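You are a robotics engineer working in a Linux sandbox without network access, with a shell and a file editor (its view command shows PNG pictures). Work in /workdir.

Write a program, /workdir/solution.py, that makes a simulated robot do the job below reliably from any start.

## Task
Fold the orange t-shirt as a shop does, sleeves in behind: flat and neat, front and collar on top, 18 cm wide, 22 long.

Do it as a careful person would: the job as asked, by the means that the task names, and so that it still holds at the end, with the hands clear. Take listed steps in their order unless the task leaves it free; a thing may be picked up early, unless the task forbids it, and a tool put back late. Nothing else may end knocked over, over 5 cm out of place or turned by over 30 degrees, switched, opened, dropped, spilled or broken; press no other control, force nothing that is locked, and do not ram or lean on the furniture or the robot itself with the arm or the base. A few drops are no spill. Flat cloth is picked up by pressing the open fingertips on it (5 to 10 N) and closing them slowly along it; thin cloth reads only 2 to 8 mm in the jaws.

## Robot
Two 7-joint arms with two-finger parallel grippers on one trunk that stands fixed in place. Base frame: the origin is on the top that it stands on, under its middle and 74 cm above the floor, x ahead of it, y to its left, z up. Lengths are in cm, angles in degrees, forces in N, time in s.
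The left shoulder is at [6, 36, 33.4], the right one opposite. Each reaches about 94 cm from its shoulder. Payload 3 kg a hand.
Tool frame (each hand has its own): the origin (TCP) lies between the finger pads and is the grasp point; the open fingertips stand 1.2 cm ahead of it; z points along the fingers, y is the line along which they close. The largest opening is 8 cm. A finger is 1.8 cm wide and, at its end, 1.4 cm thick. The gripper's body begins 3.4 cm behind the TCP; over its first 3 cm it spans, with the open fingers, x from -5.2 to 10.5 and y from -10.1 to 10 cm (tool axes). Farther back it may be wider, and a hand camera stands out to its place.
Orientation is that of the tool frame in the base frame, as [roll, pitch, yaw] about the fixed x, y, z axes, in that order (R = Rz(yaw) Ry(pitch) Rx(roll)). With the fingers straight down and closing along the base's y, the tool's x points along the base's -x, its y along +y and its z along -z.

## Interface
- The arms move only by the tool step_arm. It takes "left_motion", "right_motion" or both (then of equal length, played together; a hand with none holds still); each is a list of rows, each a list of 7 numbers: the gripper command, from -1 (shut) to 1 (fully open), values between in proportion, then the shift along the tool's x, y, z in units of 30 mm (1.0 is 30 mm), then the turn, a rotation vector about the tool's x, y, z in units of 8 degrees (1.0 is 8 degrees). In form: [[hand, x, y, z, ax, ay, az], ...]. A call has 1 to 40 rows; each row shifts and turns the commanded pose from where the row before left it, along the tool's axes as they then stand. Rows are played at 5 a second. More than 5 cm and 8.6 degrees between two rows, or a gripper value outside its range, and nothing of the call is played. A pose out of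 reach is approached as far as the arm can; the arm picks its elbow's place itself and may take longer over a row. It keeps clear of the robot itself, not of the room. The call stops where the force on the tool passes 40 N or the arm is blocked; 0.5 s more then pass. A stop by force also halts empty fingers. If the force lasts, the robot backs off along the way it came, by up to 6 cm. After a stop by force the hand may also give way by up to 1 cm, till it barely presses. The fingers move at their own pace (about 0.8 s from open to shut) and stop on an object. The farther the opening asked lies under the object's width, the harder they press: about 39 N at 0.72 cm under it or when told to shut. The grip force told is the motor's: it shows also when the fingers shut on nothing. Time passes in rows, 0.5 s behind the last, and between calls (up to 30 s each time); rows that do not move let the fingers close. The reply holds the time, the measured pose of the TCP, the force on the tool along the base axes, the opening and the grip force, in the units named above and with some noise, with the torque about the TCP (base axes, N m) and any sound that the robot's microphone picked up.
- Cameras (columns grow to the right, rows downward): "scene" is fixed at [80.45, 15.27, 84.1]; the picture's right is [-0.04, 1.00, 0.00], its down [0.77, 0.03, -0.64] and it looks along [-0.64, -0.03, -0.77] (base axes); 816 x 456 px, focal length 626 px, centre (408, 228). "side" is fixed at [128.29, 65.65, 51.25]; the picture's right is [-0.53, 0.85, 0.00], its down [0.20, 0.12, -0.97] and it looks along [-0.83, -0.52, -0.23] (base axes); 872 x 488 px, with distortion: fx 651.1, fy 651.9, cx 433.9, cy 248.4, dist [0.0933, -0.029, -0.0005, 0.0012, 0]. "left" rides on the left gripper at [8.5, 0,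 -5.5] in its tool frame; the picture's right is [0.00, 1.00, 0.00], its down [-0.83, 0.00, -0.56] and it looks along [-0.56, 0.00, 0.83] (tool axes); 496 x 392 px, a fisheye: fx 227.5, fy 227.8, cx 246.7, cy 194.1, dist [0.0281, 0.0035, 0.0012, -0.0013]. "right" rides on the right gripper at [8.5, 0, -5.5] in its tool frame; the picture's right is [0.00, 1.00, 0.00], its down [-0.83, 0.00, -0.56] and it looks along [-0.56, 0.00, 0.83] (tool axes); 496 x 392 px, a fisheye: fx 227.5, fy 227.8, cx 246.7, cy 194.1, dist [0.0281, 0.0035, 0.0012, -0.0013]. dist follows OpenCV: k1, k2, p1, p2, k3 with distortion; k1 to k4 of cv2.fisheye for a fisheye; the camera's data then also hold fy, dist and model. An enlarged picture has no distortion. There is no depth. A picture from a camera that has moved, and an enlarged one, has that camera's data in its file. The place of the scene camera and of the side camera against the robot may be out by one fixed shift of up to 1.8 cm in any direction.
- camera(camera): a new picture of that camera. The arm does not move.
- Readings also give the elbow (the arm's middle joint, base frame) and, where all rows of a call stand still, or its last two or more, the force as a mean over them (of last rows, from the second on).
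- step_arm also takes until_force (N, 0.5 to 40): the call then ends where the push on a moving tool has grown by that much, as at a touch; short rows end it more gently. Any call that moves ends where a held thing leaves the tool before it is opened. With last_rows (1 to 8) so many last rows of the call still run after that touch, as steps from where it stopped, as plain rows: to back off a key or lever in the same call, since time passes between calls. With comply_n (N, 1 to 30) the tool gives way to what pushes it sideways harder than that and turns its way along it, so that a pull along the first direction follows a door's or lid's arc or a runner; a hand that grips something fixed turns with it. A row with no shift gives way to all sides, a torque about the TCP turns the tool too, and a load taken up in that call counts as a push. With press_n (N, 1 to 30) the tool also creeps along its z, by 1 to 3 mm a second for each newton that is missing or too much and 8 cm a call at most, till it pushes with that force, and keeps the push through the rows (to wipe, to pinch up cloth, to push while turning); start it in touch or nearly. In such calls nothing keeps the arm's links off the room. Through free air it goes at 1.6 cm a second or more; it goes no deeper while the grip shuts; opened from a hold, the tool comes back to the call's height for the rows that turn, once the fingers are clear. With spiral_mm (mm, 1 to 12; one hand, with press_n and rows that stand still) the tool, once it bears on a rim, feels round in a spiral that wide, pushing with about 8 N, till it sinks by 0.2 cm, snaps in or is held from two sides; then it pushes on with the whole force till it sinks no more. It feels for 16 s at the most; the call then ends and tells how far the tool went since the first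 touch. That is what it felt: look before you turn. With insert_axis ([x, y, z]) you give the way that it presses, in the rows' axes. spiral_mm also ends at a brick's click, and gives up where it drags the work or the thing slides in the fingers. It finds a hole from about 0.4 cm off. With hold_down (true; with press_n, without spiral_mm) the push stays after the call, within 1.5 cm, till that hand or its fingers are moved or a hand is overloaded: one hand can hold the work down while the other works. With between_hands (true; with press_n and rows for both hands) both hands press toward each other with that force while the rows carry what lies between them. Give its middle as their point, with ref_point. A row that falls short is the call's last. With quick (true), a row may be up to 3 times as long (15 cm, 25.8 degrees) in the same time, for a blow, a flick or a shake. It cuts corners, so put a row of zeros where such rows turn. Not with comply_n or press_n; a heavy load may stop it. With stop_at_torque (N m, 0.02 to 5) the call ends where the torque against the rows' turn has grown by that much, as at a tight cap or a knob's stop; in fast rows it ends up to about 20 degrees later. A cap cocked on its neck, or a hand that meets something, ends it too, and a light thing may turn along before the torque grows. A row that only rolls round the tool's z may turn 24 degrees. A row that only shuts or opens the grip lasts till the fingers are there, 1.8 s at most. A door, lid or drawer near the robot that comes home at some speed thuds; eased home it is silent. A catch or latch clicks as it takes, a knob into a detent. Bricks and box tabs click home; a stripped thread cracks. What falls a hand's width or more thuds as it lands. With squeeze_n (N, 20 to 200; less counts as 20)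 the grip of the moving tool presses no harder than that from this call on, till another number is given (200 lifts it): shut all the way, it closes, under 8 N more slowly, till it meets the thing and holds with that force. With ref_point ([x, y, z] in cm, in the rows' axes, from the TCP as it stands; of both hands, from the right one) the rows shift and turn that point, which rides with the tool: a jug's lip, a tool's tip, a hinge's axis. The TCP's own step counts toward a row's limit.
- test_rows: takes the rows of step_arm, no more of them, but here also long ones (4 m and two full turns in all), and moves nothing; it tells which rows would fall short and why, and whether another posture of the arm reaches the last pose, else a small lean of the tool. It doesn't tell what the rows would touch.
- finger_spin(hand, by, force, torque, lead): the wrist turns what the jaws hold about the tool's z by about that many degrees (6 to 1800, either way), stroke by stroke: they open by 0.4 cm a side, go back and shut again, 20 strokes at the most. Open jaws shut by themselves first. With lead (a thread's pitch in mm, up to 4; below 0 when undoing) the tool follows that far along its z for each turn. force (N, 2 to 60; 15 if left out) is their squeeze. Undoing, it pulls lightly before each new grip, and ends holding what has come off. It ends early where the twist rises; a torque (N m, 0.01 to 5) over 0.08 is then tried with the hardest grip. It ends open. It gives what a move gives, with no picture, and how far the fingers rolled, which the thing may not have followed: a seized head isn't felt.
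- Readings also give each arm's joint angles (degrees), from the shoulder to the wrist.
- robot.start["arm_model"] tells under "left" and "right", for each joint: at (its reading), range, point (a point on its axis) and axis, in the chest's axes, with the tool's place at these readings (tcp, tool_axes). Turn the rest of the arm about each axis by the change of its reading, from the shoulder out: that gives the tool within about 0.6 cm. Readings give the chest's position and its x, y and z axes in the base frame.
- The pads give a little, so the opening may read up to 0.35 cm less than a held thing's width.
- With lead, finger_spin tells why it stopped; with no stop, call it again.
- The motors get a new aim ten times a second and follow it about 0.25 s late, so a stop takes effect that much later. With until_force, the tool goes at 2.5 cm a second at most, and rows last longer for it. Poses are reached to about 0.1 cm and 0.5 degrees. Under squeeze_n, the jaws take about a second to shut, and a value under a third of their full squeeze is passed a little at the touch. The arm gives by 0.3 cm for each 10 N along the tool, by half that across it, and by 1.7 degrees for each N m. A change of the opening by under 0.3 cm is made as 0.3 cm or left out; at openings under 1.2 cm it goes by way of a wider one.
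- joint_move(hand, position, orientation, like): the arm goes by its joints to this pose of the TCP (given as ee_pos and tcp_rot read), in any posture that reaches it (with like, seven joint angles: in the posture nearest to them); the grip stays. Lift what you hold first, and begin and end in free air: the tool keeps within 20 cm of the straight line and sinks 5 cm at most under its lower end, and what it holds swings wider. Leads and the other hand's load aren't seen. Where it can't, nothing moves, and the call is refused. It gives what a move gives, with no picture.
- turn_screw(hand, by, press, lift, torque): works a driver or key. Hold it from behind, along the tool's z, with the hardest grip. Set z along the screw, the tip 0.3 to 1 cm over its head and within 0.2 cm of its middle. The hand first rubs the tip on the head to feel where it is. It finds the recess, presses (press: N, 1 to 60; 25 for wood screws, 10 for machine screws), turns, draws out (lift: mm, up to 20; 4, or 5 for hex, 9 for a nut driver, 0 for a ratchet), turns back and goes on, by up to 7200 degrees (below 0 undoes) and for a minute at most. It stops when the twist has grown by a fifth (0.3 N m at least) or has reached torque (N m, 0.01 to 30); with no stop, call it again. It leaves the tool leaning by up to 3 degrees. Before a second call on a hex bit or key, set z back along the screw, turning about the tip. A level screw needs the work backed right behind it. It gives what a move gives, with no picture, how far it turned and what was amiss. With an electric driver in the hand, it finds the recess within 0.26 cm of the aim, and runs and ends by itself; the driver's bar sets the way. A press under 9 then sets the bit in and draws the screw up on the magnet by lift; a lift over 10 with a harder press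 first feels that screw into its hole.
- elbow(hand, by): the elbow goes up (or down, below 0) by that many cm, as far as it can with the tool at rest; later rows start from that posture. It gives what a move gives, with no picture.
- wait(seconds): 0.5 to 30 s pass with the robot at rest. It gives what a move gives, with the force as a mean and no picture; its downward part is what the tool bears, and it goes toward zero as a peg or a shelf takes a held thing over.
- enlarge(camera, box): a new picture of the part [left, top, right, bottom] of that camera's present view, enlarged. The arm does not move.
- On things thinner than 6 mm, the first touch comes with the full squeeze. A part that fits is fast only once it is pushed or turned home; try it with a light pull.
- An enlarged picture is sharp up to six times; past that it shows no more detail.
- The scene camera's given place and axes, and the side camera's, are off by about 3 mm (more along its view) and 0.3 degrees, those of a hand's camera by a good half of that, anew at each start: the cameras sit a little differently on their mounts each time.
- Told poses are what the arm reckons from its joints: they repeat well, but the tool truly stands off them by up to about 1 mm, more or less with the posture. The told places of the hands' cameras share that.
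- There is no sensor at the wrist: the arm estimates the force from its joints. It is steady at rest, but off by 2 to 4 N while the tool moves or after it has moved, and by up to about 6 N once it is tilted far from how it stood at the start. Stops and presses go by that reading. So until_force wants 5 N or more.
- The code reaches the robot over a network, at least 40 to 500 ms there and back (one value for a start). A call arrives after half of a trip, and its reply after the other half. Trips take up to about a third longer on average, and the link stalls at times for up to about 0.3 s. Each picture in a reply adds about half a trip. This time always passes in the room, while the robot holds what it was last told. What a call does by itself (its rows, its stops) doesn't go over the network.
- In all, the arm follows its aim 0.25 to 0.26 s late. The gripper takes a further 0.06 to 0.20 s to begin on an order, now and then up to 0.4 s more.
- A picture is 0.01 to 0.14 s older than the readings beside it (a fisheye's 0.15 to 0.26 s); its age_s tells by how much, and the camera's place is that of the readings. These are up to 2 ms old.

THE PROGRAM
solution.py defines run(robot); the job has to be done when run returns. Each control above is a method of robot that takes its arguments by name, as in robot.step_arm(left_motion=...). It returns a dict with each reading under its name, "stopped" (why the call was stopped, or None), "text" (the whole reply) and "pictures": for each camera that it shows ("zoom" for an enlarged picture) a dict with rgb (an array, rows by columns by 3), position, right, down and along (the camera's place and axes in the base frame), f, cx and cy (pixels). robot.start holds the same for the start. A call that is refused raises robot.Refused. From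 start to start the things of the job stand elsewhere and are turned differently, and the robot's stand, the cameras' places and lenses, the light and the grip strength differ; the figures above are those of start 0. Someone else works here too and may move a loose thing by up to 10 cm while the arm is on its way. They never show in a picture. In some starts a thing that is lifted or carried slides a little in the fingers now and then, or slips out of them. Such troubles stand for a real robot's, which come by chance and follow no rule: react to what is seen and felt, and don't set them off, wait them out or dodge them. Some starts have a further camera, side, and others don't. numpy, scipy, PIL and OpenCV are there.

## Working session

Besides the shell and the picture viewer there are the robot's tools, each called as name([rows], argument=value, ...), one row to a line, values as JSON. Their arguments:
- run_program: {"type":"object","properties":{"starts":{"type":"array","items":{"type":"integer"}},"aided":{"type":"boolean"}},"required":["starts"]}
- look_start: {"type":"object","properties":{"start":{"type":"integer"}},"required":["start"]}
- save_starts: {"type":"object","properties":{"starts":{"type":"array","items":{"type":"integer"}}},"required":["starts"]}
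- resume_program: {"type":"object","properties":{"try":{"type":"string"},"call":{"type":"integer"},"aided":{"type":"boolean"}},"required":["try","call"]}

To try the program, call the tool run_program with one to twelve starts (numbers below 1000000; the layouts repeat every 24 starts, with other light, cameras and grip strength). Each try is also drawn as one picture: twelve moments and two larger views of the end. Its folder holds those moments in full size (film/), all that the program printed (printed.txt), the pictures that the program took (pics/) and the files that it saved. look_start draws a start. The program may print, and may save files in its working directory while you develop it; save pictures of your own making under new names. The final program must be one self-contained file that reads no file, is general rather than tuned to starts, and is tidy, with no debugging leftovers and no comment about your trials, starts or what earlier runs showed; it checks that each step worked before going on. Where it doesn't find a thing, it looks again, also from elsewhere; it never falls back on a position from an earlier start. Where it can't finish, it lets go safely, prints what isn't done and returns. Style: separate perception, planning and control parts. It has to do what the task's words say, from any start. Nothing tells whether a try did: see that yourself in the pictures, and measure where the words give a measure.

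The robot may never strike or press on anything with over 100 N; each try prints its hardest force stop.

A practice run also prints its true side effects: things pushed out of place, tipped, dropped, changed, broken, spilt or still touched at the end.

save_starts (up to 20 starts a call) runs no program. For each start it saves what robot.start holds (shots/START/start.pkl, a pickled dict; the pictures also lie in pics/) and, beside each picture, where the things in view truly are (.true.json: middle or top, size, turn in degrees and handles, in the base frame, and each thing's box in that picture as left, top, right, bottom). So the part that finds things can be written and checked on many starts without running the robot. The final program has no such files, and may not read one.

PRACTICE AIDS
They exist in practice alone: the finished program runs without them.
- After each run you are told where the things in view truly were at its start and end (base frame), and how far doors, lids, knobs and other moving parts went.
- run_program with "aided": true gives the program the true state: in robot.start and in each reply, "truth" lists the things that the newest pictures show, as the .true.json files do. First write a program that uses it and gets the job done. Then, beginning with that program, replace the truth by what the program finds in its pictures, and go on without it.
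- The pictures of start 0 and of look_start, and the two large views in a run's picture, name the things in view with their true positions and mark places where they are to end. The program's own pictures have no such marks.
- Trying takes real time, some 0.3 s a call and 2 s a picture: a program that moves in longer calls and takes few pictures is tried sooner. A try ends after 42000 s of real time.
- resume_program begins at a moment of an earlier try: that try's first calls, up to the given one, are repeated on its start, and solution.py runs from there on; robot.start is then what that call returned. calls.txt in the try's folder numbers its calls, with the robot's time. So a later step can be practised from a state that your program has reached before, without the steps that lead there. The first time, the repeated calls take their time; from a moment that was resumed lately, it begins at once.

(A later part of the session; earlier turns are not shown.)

```bash
cd /workdir; cat src/a_base.py src/b_view.py src/c_scene.py
```

```text
"""Fold a crumpled t-shirt the way a shop does, with two arms."""
import contextlib
import itertools
from dataclasses import dataclass, replace

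import cv2
import numpy as np
from scipy import ndimage
from scipy.spatial.transform import Rotation as Rot

SIDES = ("left", "right")
SIGN = {"left": 1.0, "right": -1.0}
OTHER = {"left": "right", "right": "left"}
UP = np.array([0.0, 0.0, 1.0])


class Trouble(Exception):
    """A step could not be planned, or did not go as planned."""


class Lost(Trouble):
    """The fingers did not get the cloth, or did not keep it."""


class GiveUp(Exception):
    """The job cannot be finished."""


def norm(v):
    return np.linalg.norm(v, axis=-1)


def unit(v):
    v = np.asarray(v, float)
    return v / (norm(v)[..., None] + 1e-12)


def at(xy, z):
    return np.array([xy[0], xy[1], z], float)


def bearing(v):
    return float(np.degrees(np.arctan2(v[1], v[0])))


def toward(degrees):
    a = np.radians(degrees)
    return np.stack([np.cos(a), np.sin(a)], -1)


def left_of(v):
    v = np.asarray(v, float)
    return np.stack([-v[..., 1], v[..., 0]], -1)


def wrap(degrees, period=360.0):
    return (degrees + period / 2) % period - period / 2


def turn(rotvec):
    v = np.asarray(rotvec, float)
    return Rot.from_rotvec(v.reshape(-1, 3)).as_matrix().reshape(*v.shape, 3)


def turn_between(start, end):
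    """Rotation vectors, in base axes, that take the orientations `start` to `end`."""
    m = end @ np.swapaxes(start, -1, -2)
    return Rot.from_matrix(m.reshape(-1, 3, 3)).as_rotvec().reshape(m.shape[:-1])


class View:
    """A picture with its camera: maps between pixels and the base frame. An enlarged one is part of a `whole`."""

    def __init__(self, pic, whole=None):
        self.whole = whole or self
        self.rgb = np.ascontiguousarray(pic["rgb"], dtype=np.uint8)
        self.pos = np.array(pic["position"], float)
        self.axes = np.array([pic["right"], pic["down"], pic["along"]], float)
        self.focal = np.array([pic["f"], pic.get("fy") or pic["f"]], float)
        self.centre = np.array([pic["cx"], pic["cy"]], float)
        self.model = pic.get("model")
        self.dist = np.array(pic["dist"], float) if self.model else None

    def project(self, pts):
        """Pixels of base-frame points, and which of them fall inside the picture."""
        c = (np.asarray(pts, float) - self.pos) @ self.axes.T
        if self.model == "fisheye":
            r = np.hypot(c[..., 0], c[..., 1]) + 1e-9
            t = np.arctan2(r, c[..., 2])
            xy = c[..., :2] * (t * np.polyval([*self.dist[::-1], 1], t * t) / r)[..., None]
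            ok = t < 1.12
        else:
            xy = c[..., :2] / np.maximum(c[..., 2:], 1e-3)
            r2 = (xy ** 2).sum(-1)
            ok = (c[..., 2] > 0) & (r2 < (1.0 if self.model else 25.0))
            if self.model:
                xy = xy * (1 + self.dist[0] * r2 + self.dist[1] * r2 * r2)[..., None]
        px = xy * self.focal + self.centre
        h, w = self.rgb.shape[:2]
        ok = ok & (px[..., 0] >= 0) & (px[..., 0] <= w - 1) & (px[..., 1] >= 0) & (px[..., 1] <= h - 1)
        return px, ok

    def behind_gripper(self, pts):
        """Which points the open fingers or the palm hide from their hand's camera."""
        x, y = np.moveaxis((self.whole.project(pts)[0] - self.whole.centre) / self.whole.focal, -1, 0)
        return (y > 0.55) | ((y > 0.22) & (np.abs(x) > 0.3))

    def box(self, xy, margin):
        """The part of the picture that shows these points of the table, with a margin round them."""
        around = (xy[:, None] + margin * toward(np.arange(0, 360, 45))).reshape(-1, 2)
        px, size = self.project(np.column_stack([around, np.zeros(len(around))]))[0], self.rgb.shape[1::-1]
        return np.clip([px.min(0), px.max(0)], 0, size).astype(int).ravel().tolist()

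    def rays(self, px):
        """Unit directions, in the base frame, of the rays through these pixels."""
        xy = (np.asarray(px, float) - self.centre) / self.focal
        rd = np.hypot(xy[..., 0], xy[..., 1]) + 1e-9
        t = rd
        if self.model == "fisheye":
            for _ in range(6):
                t = rd / np.polyval([*self.dist[::-1], 1], t * t)
        else:
            for _ in range(6 if self.model else 0):
                t = rd / (1 + self.dist[0] * t ** 2 + self.dist[1] * t ** 4)
            t = np.arctan(t)
        c = np.concatenate([xy * (np.sin(t) / rd)[..., None], np.cos(t)[..., None]], -1)
        return c @ self.axes

    def on_level(self, px, z=0.0):
        d = self.rays(px)
        return self.pos + d * ((z - self.pos[2]) / d[..., 2])[..., None]

    def sample(self, pts, image=None):
        px, ok = self.project(pts)
        px = np.clip(px, -9999, 9999).astype(np.float32)
        out = cv2.remap(self.rgb if image is None else image, px[..., 0], px[..., 1], cv2.INTER_LINEAR)
        return out, ok




CELL = 0.25
CORNER = np.array([-8.0, -48.0])
GRID = np.stack(np.meshgrid(np.arange(-8, 66, CELL), np.arange(-48, 48, CELL), indexing="ij"), -1)
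CLOTH_LEVEL = 0.5
FARTHEST = 60.0


def lookup(image, xy):
    """Values of a table map at points of the table."""
    cells = (np.asarray(xy, float) - CORNER) / CELL
    values = ndimage.map_coordinates(image, cells.reshape(-1, 2).T, output=float, order=1, mode="nearest")
    return values.reshape(cells.shape[:-1])


def morph(mask, operation, radius):
    disc = cv2.getStructuringElement(cv2.MORPH_ELLIPSE, (2 * round(radius / CELL) + 1,) * 2)
    return cv2.morphologyEx(mask.astype(np.uint8), operation, disc) > 0


def local_mean(values, where, radius):
    total, weight = (cv2.GaussianBlur(np.float32(m), (0, 0), radius / CELL) for m in (values * where, where))
    return total / (weight + 1e-3)


def largest_blob(mask):
    labels, count = ndimage.label(mask)
    return labels == 1 + np.argmax(np.bincount(labels.ravel())[1:]) if count else mask


def depth_map(mask):
    """Distance to the mask's outline, positive inside."""
    inside, outside = ndimage.distance_transform_edt(mask), ndimage.distance_transform_edt(~mask)
    return CELL * np.where(mask, inside - 0.5, 0.5 - outside)


def trace(mask):
    """Points round the mask's outline, one cell apart."""
    contours, _ = cv2.findContours(mask.astype(np.uint8), cv2.RETR_EXTERNAL, cv2.CHAIN_APPROX_NONE)
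    ring = smoothed(contours[0][:, 0, ::-1] * CELL + CORNER, 0.2)
    ring = np.vstack([ring, ring[:1]])
    walked = np.r_[0, np.cumsum(norm(np.diff(ring, axis=0)))]
    return np.column_stack([np.interp(np.arange(0, walked[-1], CELL), walked, c) for c in ring.T])


def smoothed(values, length, order=0):
    """Values along an outline, averaged over about that length."""
    return ndimage.gaussian_filter1d(np.asarray(values, float), length / CELL, axis=0, order=order, mode="wrap")


def stitch_contrast(view, outline, normals):
    """How dark a line runs beside each point of the outline, where hem, cuffs and collar have their stitches."""
    across = np.arange(-2.5, 4.5, 0.07)
    points = smoothed(outline, 0.75)[:, None] + across[:, None] * normals[:, None]
    points = np.dstack([points, np.full(points.shape[:2], CLOTH_LEVEL)])
    rgb, inside = view.sample(points, cv2.GaussianBlur(view.rgb.astype(np.float32), (0, 0), view.focal[0] / 900))
    seen = inside.all(1) & ~view.behind_gripper(points).any(1)
    if not seen.any():
        return np.zeros(len(outline))
    warmth = smoothed(np.log((rgb[..., 0] + 4) / (rgb[..., 2] + 4)), 0.25)
    split = (np.median(warmth[seen][:, across < -1]) + np.median(warmth[seen][:, across > 1])) / 2
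    border = smoothed(np.argmin(np.cumsum((warmth[:, across < 1.7] > split) - 0.5, 1), 1), 0.25)
    rows, columns = np.mgrid[:len(outline), 11:31]
    light = ndimage.map_coordinates(np.log(rgb[..., :2].sum(-1) + 8), [rows, border[:, None] + columns], order=1)
    light = smoothed(ndimage.gaussian_filter1d(light, 0.7), 0.4)
    dips = ndimage.maximum_filter1d(np.minimum(light[:, :-8], light[:, 8:]) - light[:, 4:-4], 3)
    return smoothed(np.clip(dips[:, 1:-1], -0.01, 0.07), 0.75).max(1) * seen


class TableMap:
    """One hand camera's picture laid out on the table, with how much each cell is coloured like the cloth."""

    def __init__(self, view, level=CLOTH_LEVEL):
        ground = np.dstack([GRID, np.full(GRID.shape[:2], level)])
        rgb, inside = view.sample(ground, cv2.GaussianBlur(view.rgb.astype(np.float32), (0, 0), 0.6))
        self.seen = inside & ~view.behind_gripper(ground)
        self.light = np.log(rgb + 4)
        warmth = self.light[..., 0] - self.light[..., 2]
        table, cloth = self._levels(warmth[self.seen & (np.abs(GRID - [25, 0]) < [16, 28]).all(-1)])
        self.warmth = (warmth - table) / max(cloth - table, 0.4)

    @staticmethod
    def _levels(warmth):
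        """Typical warmth of the table and of the cloth."""
        low, high = np.percentile(warmth, [25, 97])
        for _ in range(6):
            split = (low + high) / 2
            low, high = np.median(warmth[warmth <= split]), np.median(warmth[warmth >= split])
        return low, high

    def edge(self):
        """How far ahead the table ends: there the hue changes all along a line."""
        bare = self.seen & (np.abs(GRID[..., 1]) < 36) & (self.warmth < 0.5)
        hue = self.light - self.light.mean(-1, keepdims=True)
        change, both = norm(hue[8:] - hue[:-8]), bare[8:] & bare[:-8]
        changed = (both & (change > 0.12)).sum(1) > 0.6 * both.sum(1) + 10
        x = GRID[4:-4, 0, 0]
        found = x[changed & (x > 30) & (x < FARTHEST)]
        return found[found < found[0] + 2.1].mean() if len(found) else FARTHEST

    def cloth(self, edge):
        """Masks of the whole shirt and of the white print on its front."""
        on_table = self.seen & (GRID[..., 0] < edge - 0.5)
        bare = on_table & (self.warmth > -0.6) & ~morph(self.warmth > 0.55, cv2.MORPH_DILATE, 1.5)
        warmth = self.warmth - np.minimum(local_mean(self.warmth, bare, 5.0), 0.05)
        orange = largest_blob(morph(self.seen & (warmth > 0.5), cv2.MORPH_OPEN, 0.5))
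        bright = self.light[..., 1] > local_mean(self.light[..., 1], orange, 2.0) + 0.25
        labels, _ = ndimage.label(on_table & bright & (warmth < -0.1))
        near, white = morph(orange, cv2.MORPH_DILATE, 1.25), np.zeros_like(orange)
        for blob in (labels == i for i in np.unique(labels[near]) if i):
            rim = blob & ~ndimage.binary_erosion(blob)
            white |= blob & (near[rim].mean() > 0.5)
        patch = morph(orange | white, cv2.MORPH_CLOSE, 0.75) & morph(white, cv2.MORPH_DILATE, 2.0)
        return ndimage.binary_fill_holes(orange | patch), white


class Scene:
    """The shirt on the table, mapped from pictures taken from above."""

    def __init__(self, views, level=CLOTH_LEVEL, edge=FARTHEST):
        self.maps = [TableMap(view, level) for view in views]
        self.edge = edge if edge < FARTHEST else min(m.edge() for m in self.maps)
        masks, prints = np.swapaxes([m.cloth(self.edge) for m in self.maps], 0, 1)
        seen = np.array([m.seen for m in self.maps])
        self.mask = largest_blob(morph((masks | ~seen).all(0) & masks.any(0), cv2.MORPH_OPEN, 0.5))
        self.print = prints.any(0) & self.mask
        self.face_up = self.print.sum() * CELL ** 2 > 10
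        self.area = self.mask.sum() * CELL ** 2
        if self.area < 120:
            raise Trouble("the shirt is not in view")
        self.centre = GRID[self.mask].mean(0)
        self.depth = depth_map(self.mask)
        self.outline = trace(self.mask)
        normals = unit(left_of(smoothed(self.outline, 0.75, order=1)))
        self.normals = normals * np.sign(lookup(self.depth, self.outline + normals).mean())
        self.stitched = np.zeros(len(self.outline))

    def quarters(self):
        """The outline in four parts, each worth an enlarged picture."""
        halves = np.array_split(self.outline[np.argsort(self.outline[:, 1])], 2)
        return [part for half in halves for part in np.array_split(half[np.argsort(half[:, 0])], 2)]

    def read_stitches(self, views):
        """Note, from 0 to 1, where the outline is a stitched edge of the shirt rather than a fold."""
        contrast = np.max([stitch_contrast(view, self.outline, self.normals) for view in views], 0)
        self.stitched = np.clip((contrast - 0.014) / 0.022, 0, 1)

    def between(self, first, second):
        """Indices of the outline along the shorter way from one index to another."""
        steps = int(wrap(second - first, len(self.outline)))
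        return (first + np.sign(steps) * np.arange(abs(steps) + 1)) % len(self.outline)

    def stitched_beside(self, index, near, far):
        """How much of the outline is stitched before and after an index, between two distances from it."""
        steps = np.arange(near / CELL, far / CELL).astype(int)
        return self.stitched.take([index - steps, index + steps], mode="wrap").mean(1)

    def agrees(self, view, point):
        """Whether a newer picture shows the cloth round that point where it was."""
        now, distance = TableMap(view), norm(GRID - point)
        warmth = now.light[..., 0] - now.light[..., 2]
        around = now.seen & (distance < 11) & self.shows(GRID) & ~morph(self.print, cv2.MORPH_DILATE, 1.5)
        sight = [lookup(self.depth, GRID + (view.pos[:2] - GRID) * z / view.pos[2]) for z in range(8)]
        cloth, table = around & (self.depth > 1.0), around & (np.max(sight, 0) < -2.0)
        bare = now.seen & (distance < 25) & self.shows(GRID) & (np.max(sight, 0) < -2.0)
        if not (cloth.any() and bare.any()):
            return True
        high, low = np.percentile(warmth[cloth], 60), np.percentile(warmth[table if table.sum() > 300 else bare], 40)
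        changed = (distance < 6) & np.where(warmth > (high + low) / 2, table, cloth)
        return high - low > 0.25 and changed.sum() * CELL ** 2 < 8

    def shows(self, points):
        """Which points lie on the table, where cloth would be seen."""
        return points[..., 0] < self.edge - 0.5

    def bluntness(self, points, radius=4.0):
        """What part of a ring round each point is covered by cloth."""
        ring = np.asarray(points)[..., None, :] + radius * toward(np.arange(0, 360, 6))
        return np.clip(lookup(self.depth, ring) + 0.5, 0, 1).mean(-1)

    def tips(self):
        """Indices at which the outline juts out, sharpest first."""
        bluntness, found = (self.bluntness(self.outline) + self.bluntness(self.outline, 2.0)) / 2, []
        for i in np.argsort(bluntness):
            if bluntness[i] < 0.45 and (norm(self.outline[found] - self.outline[i]) > 4.5).all():
                found.append(i)
        return found
```

```bash
cd /workdir; cat src/d_shirt.py src/e_arm.py src/f_motion.py
```

```text
HALF_SHIRT = np.array([[0, 0], [15.5, 0], [15.8, 26], [19.8, 26], [24, 34.3], [13, 40.5], [4.5, 44.3], [0, 43.6]])
SHIRT = np.vstack([HALF_SHIRT, HALF_SHIRT[::-1] * [-1, 1]])
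RIM = np.concatenate([np.linspace(a, b, int(norm(b - a)) + 1)[:-1] for a, b in zip(SHIRT, SHIRT[1:])])
HEM_WIDTH, FULL_LENGTH = 31.0, 44.3
WIDTH, LENGTH = 18.0, 22.0
LIKE_HEM = {"any": 10.6, "bent": -0.83, "skew": -0.75, "blunt": -19.0, "backed": 0.29, "apart": -18.6,
            "stitched between": 4.9, "stitched at tips": -1.8, "from print": 0.2, "from far end": -0.16}
LIKE_CUFFS = {"any": -1.2, "undercut": 1.6, "backed": 0.32, "overtopped": -0.22, "apart": -14.9, "opposed": 3.3,
              "stitched between": -2.8, "from print": -0.08}


@dataclass
class Shirt:
    """A shirt that lies spread out: the middle of its hem and the way to its collar.

    Its own coordinates are u, across it and away from the robot, and v, from the hem to the collar.
    """
    hem: np.ndarray
    up: np.ndarray
    misfit: float = 0.0

    @property
    def across(self):
        return left_of(self.up) * np.sign(left_of(self.up)[0] + 1e-9)

    def place(self, uv):
        return self.hem + np.asarray(uv, float) @ np.array([self.across, self.up])

    def local(self, xy):
        return (xy - self.hem) @ np.array([self.across, self.up]).T

    def fitted(self, scene):
        """The pose next to this one in which its outline lies best on the scene's; the hem may be turned up."""
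        u, v = np.abs(RIM).T
        weights = np.select([v < 5, u > 16], [0.0, 0.4], 1.0)
        points, hem, angle = self.place(RIM), self.hem, bearing(self.up)
        for scale in np.geomspace(6, 0.8, 16):
            middle = points.mean(0)
            slope = np.stack([lookup(scene.depth, points + d) - lookup(scene.depth, points - d) for d in np.eye(2) / 2], 1)
            jac = np.column_stack([slope, (slope * left_of(points - middle)).sum(1)])
            off, counted = lookup(scene.depth, points), weights * (scene.shows(points) | (u < 16))
            trusted = jac.T * counted / (1 + (off / scale) ** 2) ** 2
            *shift, swing = -np.linalg.solve(trusted @ jac + np.diag([1, 1, 200]), trusted @ off)
            spin = turn(swing * UP)[:2, :2].T
            points, hem = ((p - middle) @ spin + middle + shift for p in (points, hem))
            angle += np.degrees(swing)
        shirt = Shirt(hem, toward(angle))
        outside = [-cv2.pointPolygonTest(np.float32(SHIRT), tuple(p), True) for p in shirt.local(scene.outline[::4])]
        shirt.misfit = np.average(np.minimum(np.abs(off), 6), weights=counted) + np.maximum(outside, 0).mean()
        return shirt

    def gaps(self, scene):
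        """How far the cloth falls short of the outline: along the hem, the sides, and the top between the creases."""
        points = self.place(RIM)
        short = np.maximum(-lookup(scene.depth, points), 0) * scene.shows(points)
        u, v = np.abs(RIM).T
        return np.array([short[part].max() for part in ((v < 0.5) & (u < 12), (v > 7) & (v < 22), (v > 38) & (u < 11))])


def find_shirt(scene, up):
    """The pose in which a shirt, spread out with its collar about that way, matches the scene best."""
    guesses = []
    for way in toward(bearing(up) + np.array([0, -12, 12])):
        top = ((scene.outline - scene.centre) @ way).max()
        guesses += [Shirt(scene.centre + (top - FULL_LENGTH) * way + aside * left_of(way), way) for aside in (-3, 0, 3)]
    return min((guess.fitted(scene) for guess in guesses), key=lambda shirt: shirt.misfit)


@dataclass
class Bounds:
    """The smallest rectangle round a folded shirt: the way to its collar, its size, and what part of it is cloth."""
    up: np.ndarray
    width: float
    length: float
    filled: float

    def __str__(self):
        return f"{self.width:.1f} cm wide and {self.length:.1f} cm long"


def find_bounds(scene, up):
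    ways = toward(bearing(up) + np.arange(-30, 30.1, 0.5))
    sizes = np.stack([np.ptp(scene.outline @ axes.T, axis=0) + CELL for axes in (left_of(ways), ways)], 1)
    best = np.argmin(sizes.prod(1))
    return Bounds(ways[best], *sizes[best], scene.area / sizes[best].prod())


def inward_of(scene, corners):
    normal = left_of(unit(corners[1] - corners[0]))
    return normal * np.sign(normal @ (scene.centre - corners[0]) + 1e-9)


def pair_features(scene, ends, up):
    """What the outline looks like at and between two tips. `up` is the way in which the collar is thought to lie."""
    corners, between = scene.outline[ends], scene.between(*ends)
    inward, rays = inward_of(scene, corners), unit(corners - scene.centre)
    flanks = lookup(scene.depth, corners[:, None] + np.outer([3, 6, 9], inward))
    from_print = norm(corners - GRID[scene.print].mean(0)) - 22 if scene.print.sum() > 40 else 0
    return {"bent": np.abs(lookup(scene.depth, np.linspace(*corners, 15)[1:-1])).mean(),
            "skew": np.abs(flanks).mean(),
            "undercut": np.maximum(-flanks, 0).mean(),
            "blunt": scene.bluntness(corners, 8.0).max(),
            "backed": lookup(scene.depth, corners.mean(0) + 5 * inward),
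            "overtopped": ((corners[0] - scene.outline) @ inward).max(),
            "apart": len(between) / len(scene.outline),
            "opposed": -rays[0] @ rays[1],
            "stitched between": scene.stitched[between].mean(),
            "stitched at tips": sum(scene.stitched_beside(end, 1, 7).max() for end in ends),
            "from print": np.clip(from_print, -8, 8).sum(),
            "from far end": min((corners @ up).max() - (scene.outline @ up).min(), 15) if any(up) else 10,
            "any": 1.0}


def odds(weights, features):
    """Logarithm of the odds that a pair of tips is what the weights describe."""
    return sum(weight * features[name] for name, weight in weights.items())
class Arm:
    """Kinematics and bulk of one arm. All methods work on many postures at once."""

    HAND = np.array([[0, -7.8, -5.5, 3.0], [0, 7.8, -5.5, 3.0], [0, -7.8, -9.5, 3.5], [0, 7.8, -9, 3.3],
                     [0, -3.2, -7.2, 3.9], [0, 3.2, -7.2, 3.9], [-3.6, 0, -6.3, 2.9], [9.1, 0, -7, 2.6],
                     [5.5, 0, -8.7, 1.8], [-4.0, 4.3, -13.5, 3.9], [0, 0, -14, 4.8], [0, 0, -20, 4.8], [0, 0, -26, 5.0]])
    RADII = np.r_[HAND[:, 3], 6.0, 5.5, 5.5, 6.5, 6.5, 10.0, 8.0]

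    def __init__(self, side, model, chest):
        self.sign = SIGN[side]
        self.start = np.radians(model["at"])
        self.points = np.array(model["point"]) + chest
        self.axes = unit(model["axis"])
        self.skew = [np.cross(np.eye(3), a) for a in self.axes]
        self.tcp = np.array(model["tcp"]) + chest
        self.tool = Rot.from_matrix(np.array(model["tool_axes"]).T).as_matrix()
        self.base = self.points[0, :2]

    def forward(self, q):
        """TCP, tool orientation, and a point and the direction of each joint axis."""
        rot, shift, points, axes = np.tile(np.eye(3), (len(q), 1, 1)), 0.0, [], []
        for axis, skew, point, angle in zip(self.axes, self.skew, self.points, (q - self.start).T[..., None, None]):
            points.append(rot @ point + shift)
            axes.append(rot @ axis)
            rot = rot @ (np.eye(3) + np.sin(angle) * skew + (1 - np.cos(angle)) * (skew @ skew))
            shift = points[-1] - rot @ point
        return rot @ self.tcp + shift, rot @ self.tool, np.stack(points, 1), np.stack(axes, 1)

    def follow(self, q, pos, rot):
        """One step of least joint motion toward the poses, which is how the arm picks its posture."""
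        tcp, tool, points, axes = self.forward(q)
        jac = np.concatenate([np.cross(axes, tcp[:, None] - points) / 100, axes], -1)
        twist = np.cross(tool, rot, axis=1).sum(-1) / 2
        error = np.concatenate([(pos - tcp) / 100, twist], -1)[..., None]
        step = (jac @ np.linalg.solve(np.swapaxes(jac, 1, 2) @ jac + 2e-5 * np.eye(6), error))[..., 0]
        return q + step / np.maximum(norm(step) / 0.7, 1)[:, None]

    def spheres(self, q):
        """TCP and the centres of the spheres that cover hand, forearm and upper arm."""
        tcp, tool, points, axes = self.forward(q)
        hand = tcp[:, None] + (self.HAND[:, :3] * [1, self.sign, 1]) @ np.swapaxes(tool, 1, 2)
        shoulder, elbow, wrist, aside = points[:, 1], points[:, 3], points[:, 5], -self.sign * axes[:, 5]
        back = axes[:, 4] * np.sign(((elbow - wrist) * axes[:, 4]).sum(-1, keepdims=True))
        links = [wrist, wrist + 7.5 * aside, wrist + 7 * aside + 10 * back, wrist + 3 * aside + 19 * back,
                 wrist + 29 * back, elbow, (shoulder + points[:, 2]) / 2]
        return tcp, np.concatenate([hand, np.stack(links, 1)], 1)




TIP_AHEAD = 1.2
FINGERS_DOWN = np.diag([-1.0, 1.0, -1.0])


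@dataclass
class Key:
    """A place that the fingertips pass, with the wished heading and lean of the hand there.

    `lean` points from the tips to the wrist, in degrees. `slack` tells how far place, heading and lean
    may cheaply differ from the wish. A `level` key keeps both fingertips at one height, a `tied` key
    keeps the orientation of the key before it, and `back` draws the hand back along its fingers.
    The search begins at the lean `guess`, where there is one.
    """
    tip: np.ndarray
    heading: float = 0.0
    lean: tuple = (0.0, 0.0)
    slack: tuple = (0.0, 25.0, 20.0)
    level: bool = False
    tied: bool = False
    back: float = 0.0
    guess: tuple = (np.nan, np.nan)


def orientation(angles):
    """Tool orientations for rows of heading and lean, in degrees."""
    heading, x, y = np.moveaxis(np.radians(angles), -1, 0)
    return turn(np.stack([-y, x, 0 * x], -1)) @ turn(heading[..., None] * UP) @ FINGERS_DOWN


def angles_of(rot, near):
    """Heading and lean of a tool orientation, with the heading taken next to `near`."""
    wrist = -rot[:, 2]
    lean = unit(wrist[:2]) * np.arccos(np.clip(wrist[2], -1, 1))
    upright = turn([lean[1], -lean[0], 0]) @ rot
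    return np.r_[near + wrap(bearing(-upright[:, 0]) - near), np.degrees(lean)]


def tool_pose(state):
    """TCP and orientation for states made of the fingertips' place, heading and lean."""
    rot = orientation(state[..., 3:])
    return state[..., :3] - TIP_AHEAD * rot[..., 2], rot


@dataclass
class Motion:
    """The states of both hands at the keys, with the plan's cost and its worst breach of a margin."""
    states: dict
    cost: float
    breach: float

    @property
    def safe(self):
        return self.breach < 1.0


class MotionPlanner:
    """Bends the hands' orientations along given keys till both arms keep clear of everything."""

    FIXED = np.array([[0, 0, 3, 5.4], [5, 0, 11, 3.8], [-1, 0, 11, 4.0]]
                     + [[2.6 - 0.26 * z, 0, z, 3.0] for z in range(18, 75, 7)]
                     + [[6, 36 * s, z, r] for s in (1, -1) for z, r in ((3, 10.0), (12, 11.0), (21, 11.0), (32, 15.0))])
    WALLS = (-25.0, 63.5)
    MARGIN = 2.0
    JOINT_MARGIN = np.radians(8.0)
    EASY = np.radians([[-150, 150], [-66, 95], [-150, 150], [20, 173], [-140, 140], [7, 172], [-204, 114]])

    def __init__(self, arms):
        self.arms = arms

    def plan(self, joints, states, keys, rounds=12):
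        """Gauss-Newton descent on the deviations from the wishes, from the given joints and hand states."""
        wish = np.array([[np.r_[k.tip, k.heading, k.lean] for k in keys[s]] for s in SIDES])
        slack = np.array([[np.repeat(k.slack, (3, 1, 2)) * (not k.tied) for k in keys[s]] for s in SIDES])
        free = np.flatnonzero(slack)
        start = np.array([states[s] for s in SIDES])
        spans = np.abs(np.diff(self._states(wish[None], start, keys)[0], axis=1))
        steps = np.ceil((spans / [7, 7, 7, 22, 15, 15]).max((0, 2)) + 1e-6).astype(int)
        x, best = self._first_guess(wish, keys).ravel()[free] / slack.ravel()[free], None
        for stride in np.linspace(1.0, 0.4, rounds):
            off = np.zeros((len(free) + 1, slack.size))
            off[:, free] = x + np.vstack([np.zeros(len(free)), 0.01 * np.eye(len(free))])
            deviation = off.reshape(-1, *slack.shape) * slack
            path = self._states(wish + deviation, start, keys)
            breach = self._breaches(joints, path, steps)
            swing = np.diff(path[..., 3:], axis=2) - np.diff(self._states(wish[None], start, keys)[..., 3:], axis=2)
            terms = np.hstack([off[:, free], swing.reshape(len(off), -1) / 25, 3 * breach])
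            cost = (terms[0] ** 2).sum()
            if best and cost > best.cost:
                x = best_x + 0.35 * (x - best_x)
                continue
            best, best_x = Motion(dict(zip(SIDES, path[0, :, 1:])), cost, breach[0].max()), x
            jac = (terms[1:] - terms[0]) / 0.01
            step = -np.linalg.solve(jac @ jac.T + 0.5 * np.eye(len(x)), jac @ terms[0])
            if np.abs(step).max(initial=0) < 0.05:
                break
            x = x + step * min(1.0, stride / np.abs(step).max())
        return best

    def _first_guess(self, wish, keys):
        """Near its own base a hand has to lean away from it, and far from it toward it."""
        away = wish[..., :2] - np.array([self.arms[s].base for s in SIDES])[:, None]
        lacking = 2.0 * (36 - norm(away)) - (wish[..., 4:] * unit(away)).sum(-1)
        guess = np.zeros_like(wish)
        outward = np.clip(lacking, 0, 50) * np.clip(1.4 - wish[..., 2] / 55, 0, 1)
        inward = np.clip(2.5 * (np.hypot(norm(away), wish[..., 2] - 10) - 72), 0, 40)
        given = np.array([[k.guess for k in keys[s]] for s in SIDES]) - wish[..., 4:]
        guess[..., 4:] = np.where(np.isnan(given), unit(away) * (outward - inward)[..., None], given)
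        return guess

    @staticmethod
    def _states(values, start, keys):
        path = np.concatenate([np.broadcast_to(start[:, None], (len(values), 2, 1, 6)), values], 2)
        for hand, side in zip(np.moveaxis(path, 0, 2), SIDES):
            for before, state, key in zip(hand, hand[1:], keys[side]):
                if key.tied:
                    state[:, 3:] = before[:, 3:]
                if key.level:
                    along = toward(state[:, 3])
                    state[:, 4:] = along * (along * state[:, 4:]).sum(-1, keepdims=True)
                if key.back:
                    state[:, :3] -= key.back * orientation(state[:, 3:])[..., 2]
        return path

    def _breaches(self, joints, path, steps):
        """How much of each margin the arms use up on their way: 0 is none, 1 is all."""
        dense = np.concatenate([np.linspace(path[:, :, i], path[:, :, i + 1], n + 1)[1:] for i, n in enumerate(steps)])
        found, balls = zip(*(self.sweep(s, joints[s], hand) for s, hand in zip(SIDES, np.moveaxis(dense, 2, 0))))
        found = np.dstack([*found, self.mutual(*balls)])
        return np.moveaxis(found, 0, 1)[:, found.any(1) | (np.arange(found.shape[2]) == 0)]

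    def sweep(self, side, joints, paths):
        """Breaches and sphere centres of one arm along many paths of hand states, by step and path."""
        arm, q, postures = self.arms[side], np.tile(joints, (paths.shape[1], 1)), []
        places, rots = tool_pose(paths)
        for pos, rot in zip(places, rots):
            q = arm.follow(arm.follow(q, pos, rot), pos, rot)
            postures.append(q)
        q = np.concatenate(postures)
        tcp, centres = arm.spheres(q)
        outer, radii = centres[:, :-2], Arm.RADII
        gaps = [self._gaps(outer, self.FIXED[:, :3], self.FIXED[:, 3]) - radii[:-2],
                np.minimum(centres[..., 0] - self.WALLS[0], self.WALLS[1] - centres[..., 0]) - radii,
                outer[..., 2] - radii[:-2] + 0.5]
        found = np.hstack([1 - np.hstack(gaps) / self.MARGIN, norm(tcp - places.reshape(-1, 3))[:, None] - 0.3,
                           (np.abs(np.sin(q[:, 1:2]) * np.sin(q[:, 2:3])) - 0.3) / 0.4,
                           1 - np.minimum(q - self.EASY[:, 0], self.EASY[:, 1] - q) / self.JOINT_MARGIN])
        return np.maximum(found, 0).reshape(*paths.shape[:2], -1), centres.reshape(*paths.shape[:2], -1, 3)

    def mutual(self, left, right):
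        """Breaches of the margin between the two arms, from their sphere centres."""
        return np.maximum(1 - (self._gaps(left, right, Arm.RADII) - Arm.RADII - 0.8) / self.MARGIN, 0)

    @staticmethod
    def _gaps(points, centres, radii):
        """Distance from each point to the nearest of the spheres."""
        square = ((points ** 2).sum(-1)[..., None] + (centres ** 2).sum(-1)[..., None, :]
                  - 2 * points @ np.swapaxes(centres, -1, -2))
        return (np.sqrt(np.abs(square)) - radii).min(-1)
```

```bash
cd /workdir; cat src/g_strokes.py src/h_steps.py
```

```text
HOLD = np.array([33.0, 0.0, 46.0])
INSET = 0.9
AROUND = np.mgrid[-6:6.1:CELL, -6:6.1:CELL].reshape(2, -1).T
WIDE_OPEN = 8.0
SECOND_CHOICE = 50.0


@dataclass
class Pinch:
    """Where to pinch up the cloth, along which line the fingers close, and how much cloth they take between them."""
    closing: np.ndarray
    bite: float
    thickness: float = 0.0
    lean: tuple = (0.0, 0.0)
    point: np.ndarray = None
    opening: float = 0.0
    cost: float = 0.0

    def gathers(self, direction):
        """How much cloth the closing fingers draw in from that direction."""
        return self.bite / 2 * abs(self.closing @ direction)


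@dataclass
class Via:
    """Where the pinches are carried, one row each, how the hands lean there, and how far they may twist the cloth."""
    tips: np.ndarray
    lean: tuple = (0.0, 0.0)
    twist: float = 25.0


def pinches_on(scene, tip, like, turns, offsets=AROUND, inset=INSET):
    """Pinches as near to `tip` as both fingers stand on cloth: `like`, turned by each angle at its cost."""
    near = tip + offsets
    for angle, cost in turns.items():
        closing = toward(bearing(like.closing) + angle)
        fingers = near[:, None] + np.outer([-0.5, 0, 0.5], closing) * like.bite
        points = near[(np.minimum(lookup(scene.depth, fingers), scene.edge - fingers[..., 0]) >= inset).all(1)]
        if len(points):
            point = points[np.argmin(norm(points - tip))]
            yield replace(like, point=point, closing=closing, opening=like.bite, cost=cost + norm(point - tip) ** 2 / 2)


def pinches_astride(scene, tip, like):
    """Pinches in which the fingers stand on the table on either side of a corner, and so take all its layers."""
    ring = toward(np.arange(0, 360, 6))
    bisector = bearing(np.clip(lookup(scene.depth, tip + 2.8 * ring) + 0.5, 0, 1) @ ring)
    ahead, aside = np.mgrid[-1.5:5:0.1, -4.5:4.51:0.1]
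    for angle in (0, 17, -17, 32, -32):
        inward = toward(bisector + angle)
        cloth = lookup(scene.depth, tip + ahead[..., None] * inward + aside[..., None] * left_of(inward)) > 0
        depths, widths = ahead[:, 0] - ahead[cloth].min(), 0.1 * cloth.sum(1)
        row = np.argmax((depths > 1.0) & (widths > like.bite) | (depths > 0.7 * like.bite))
        taken = aside[cloth & (ahead < ahead[row, 0] + 0.7)]
        if len(taken) and np.ptp(taken) + 0.6 < WIDE_OPEN and widths[row] > 1:
            point = tip + ahead[row, 0] * inward + (taken.min() + taken.max()) / 2 * left_of(inward)
            opening = min(np.ptp(taken) + 1.4, WIDE_OPEN)
            if point[0] + abs(inward[1]) * opening / 2 < scene.edge - 0.5:
                yield Pinch(left_of(inward), widths[row], 0.0, like.lean, point, opening, angle ** 2 / 70)


def spot_at(scene, tip, like, turns, misses, astride=True):
    """The ways to pinch the cloth at a tip. After a miss the fingers take more cloth, and in the other way."""
    like = replace(like, bite=like.bite + 0.5 * min(misses, 3))
    kinds = [pinches_astride(scene, tip, like), pinches_on(scene, tip, like, turns)]
    first, second = kinds[::-1] if misses % 2 == astride else kinds
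    return [*first, *(replace(pinch, cost=pinch.cost + SECOND_CHOICE) for pinch in second)]


def pair(middle, twist, width):
    """Left and right hand's tips for a pair that is turned by `twist` from lying along y."""
    half = at(toward(90 + twist), 0) * width / 2
    return np.array([middle + half, middle - half])


def span(pinches):
    """Length of the cloth that is left between two pinches once they are shut."""
    line = pinches[0].point - pinches[1].point
    return norm(line) - 0.5 * sum(p.gathers(unit(line)) for p in pinches)


def hoist(pinches, middle, twist):
    """Lift the cloth by the left and the right pinch, on the way to hanging at `middle` with that twist."""
    left, right = (p.point for p in pinches)
    start, first_twist = (left + right) / 2, wrap(bearing(left - right) - 90)
    halfway = np.maximum((start + middle[:2]) / 2, [30, -99])
    return [Via(pair(at(start, 6), first_twist, span(pinches))),
            Via(pair(at(halfway, 28), (first_twist + twist) / 2, span(pinches)))]


def lay(start, end, twist, width, hang, last_lean=10.0):
    """Lower the hanging cloth while drawing it from start to end, so that it comes to lie behind the hands."""
    way, room = unit(end - start), norm(end - start)
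    stages = ((0, hang + 3, 0), (0.04, hang, 0), (0.21, 0.84 * hang, 0), (0.56, 0.5 * hang, 5),
              (0.9, 4.5, last_lean / 2), (1, 1.4, last_lean))
    return [Via(pair(at(start + min(part * max(room, 1.05 * hang), room) * way, z), twist, width), lean * way)
            for part, z, lean in stages]


def sweep(pinches, end, way, stages, stretch):
    """Lift the cloth and take it through stages, each a distance along `way` from `end`, a height and a lean."""
    points, leans = np.array([p.point for p in pinches]), np.array([p.lean for p in pinches])
    line = points[0] - points[1]
    twist = bearing(way) + 180 * (left_of(way) @ line < 0)
    return [Via(np.column_stack([points, [4.0, 4.0]]), leans, 15.0)] + [
        Via(pair(at(end + ahead * way, z), twist, norm(line) + stretch), leans + lean * way, 15.0) for ahead, z, lean in stages]


def last_way(route):
    return unit((route[-1].tips - route[-4].tips).mean(0)[:2])


HANG = 43.0
WIDEST_ALONG_Y, WIDEST = 33.0, 50.0
HEAP_BITE, HEM_BITE, RIDGE_BITE, MIDDLE_BITE = 3.6, 2.8, 3.6, 5.5
HEM_ASTRIDE = True
RIDGE, RIDGE_INSET, RIDGE_STRETCH = WIDTH / 2 - 0.8, 1.3, 1.0
RETURN = 22.0
COLLAR_HALF, MIDDLE_INSET, MIDDLE_STRETCH, HEM_CLEAR = LENGTH + 0.2, 3.0, -1.0, -1.5
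SQUARELY = {0: 0, 20: 8, -20: 8, 40: 32, -40: 32}
ANY_WAY = dict.fromkeys((0, 45, 90, 135), 0)
ROUGHLY = {0: 0, 35: 6, -35: 6, 70: 20, -70: 20}


@dataclass
class Corners:
    """Two places to hang the shirt by, the way from them into the cloth, and whether it is to be turned over."""
    points: np.ndarray
    spots: list
    inward: np.ndarray
    turn_over: bool
    of_hem: bool

    def twist(self, pinches, way):
        """The twist of the hands with which a lay along `way` leaves the shirt face up."""
        handed = np.sign(left_of(pinches[0].point - pinches[1].point) @ self.inward) * (-1 if self.turn_over else 1)
        return 90 if handed * way[1] > 0 else -90


def heap_spot(scene, tip, misses):
    like = Pinch(unit(scene.centre - tip), HEAP_BITE, 0.8 if scene.area < 400 else 0.3)
    return spot_at(scene, tip, like, ANY_WAY, misses)


def corners_at(scene, points, misses, of_hem=False):
    inward = inward_of(scene, points)
    spots = [spot_at(scene, point, Pinch(inward, HEM_BITE, 0.2), ROUGHLY, misses, HEM_ASTRIDE) if of_hem
             else heap_spot(scene, point, misses) for point in points]
    return Corners(points, spots, inward, not scene.face_up and scene.area > 450, of_hem)


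def corner_choices(scene, up, hem_folded, last_held, misses):
    """Pairs of corners, best first: those that look like the hem, then those that look like the two cuffs."""
    pairs = [[a, b] for a, b in itertools.combinations(scene.tips(), 2) if norm(scene.outline[a] - scene.outline[b]) > 14]
    pairs = [(ends, pair_features(scene, ends, unit(up))) for ends in pairs]
    for ends, features in sorted(pairs, key=lambda pair: -odds(LIKE_HEM, pair[1]))[:2]:
        if scene.area > 450 and odds(LIKE_HEM, features) > -1 and not hem_folded:
            yield corners_at(scene, scene.outline[ends], misses, of_hem=True)
    if norm(up) > 0.6:
        tops = scene.outline[[np.argmax(scene.outline @ (aside + 0.6 * up)) for aside in (left_of(up), -left_of(up))]]
        yield corners_at(scene, tops, misses)

    def promise(ends, features):
        return odds(LIKE_CUFFS, features) - 2 * (norm(scene.outline[ends, None] - last_held).min(1) < 6).all()

    for ends, _ in sorted(pairs, key=lambda pair: -promise(*pair))[:5]:
        yield corners_at(scene, scene.outline[ends], misses)


def lane(edge):
    """How far ahead of the robot the shirt is laid."""
    return np.clip(edge - 19.5, 24.5, 31.0)


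def lays_along_y(corners, pinches, width, edge):
    """Lays along the front of the robot, best first, each with its twist."""
    lays = []
    for out, before, beyond in ((0, 24.5, 22.0), (2.5, 23.0, 22.0)):
        for way in (1, -1):
            start, end = np.array([[lane(edge) + out, -way * before], [lane(edge + 2.5), way * beyond]])
            twist = corners.twist(pinches, end - start)
            lays.append((lay(start, end, twist, width, HANG, 30.0 if corners.of_hem else 10.0), twist))
    return lays


def lays_along_x(width, edge):
    """Lays away from the robot, for a hold that is too wide to be laid along its front."""
    return [lay(np.array([x, 0.0]), np.array([min(edge - 5.0, x + 33), 0.0]), 0, width, 36)
            for x in (12.5, 14.5, 17.5, 20.5)]


def trails(pinch, edge):
    """Routes on which one hand draws a heap out along the front of the robot."""
    stages = (-18, 40), (0, 21), (18, 3)
    return [[Via(np.array([tip])) for tip in (at(pinch.point, 6), *([lane(edge), way * y, z] for y, z in stages))]
            for way in (1, -1)]


def crease_spot(scene, start, way, like, inset):
    """Pinches across a crease that runs from `start` along `way`, where it first meets the cloth."""
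    found = pinches_on(scene, start, like, SQUARELY, np.outer(np.arange(0, 16, CELL), way), inset)
    return [replace(pinch, cost=pinch.cost - norm(pinch.point - start) ** 2 / 2) for pinch in found]


def sides_under(scene, shirt, misses):
    """Spots and routes that hang the shirt by its outer crease and lay it down on its two sides."""
    like = Pinch(shirt.across, RIDGE_BITE + 0.5 * misses, 0.2)
    spots = [crease_spot(scene, shirt.place([RIDGE, v]), way, like, RIDGE_INSET)
             for v, way in ((-2, shirt.up), (FULL_LENGTH + 2, -shirt.up))]
    end = np.array([min(scene.edge - 4.5, 44), 0])
    stages = ((-3, 24, 0), (0, 36, 0), (-0.5, 31.5, 0), (-RETURN / 2, 23, 0), (-RETURN, 16.5, 0),
              (4.5 - RETURN, 16.5, 0), (-10, 7, 0), (-6, 3, 5), (0, 2.2, 15))
    return spots, lambda pinches: [sweep(pinches, end, toward(0), stages, RIDGE_STRETCH)]


def hem_under(scene, up, misses):
    """Spots and routes that hang the strip by its middle and lay its collar half down on its hem half."""
    v = (scene.outline - scene.centre) @ up
    middle, hang = scene.centre + (v.max() - COLLAR_HALF) * up, np.ptp(v) - COLLAR_HALF + HEM_CLEAR
    spots = [crease_spot(scene, middle - 15 * way, way, Pinch(up, MIDDLE_BITE + 0.5 * misses, 0.5, -25 * way), MIDDLE_INSET)
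             for way in (left_of(up), -left_of(up))]
    stages = (-hang / 2, hang / 2 + 2, 0), (1.5 - hang, hang, 0), (-hang / 2, hang / 2, 0), (-5, 5, 10), (-1, 3.2, 20)
    return spots, lambda pinches: [sweep(pinches, (pinches[0].point + pinches[1].point) / 2, -up, stages, MIDDLE_STRETCH)]
```

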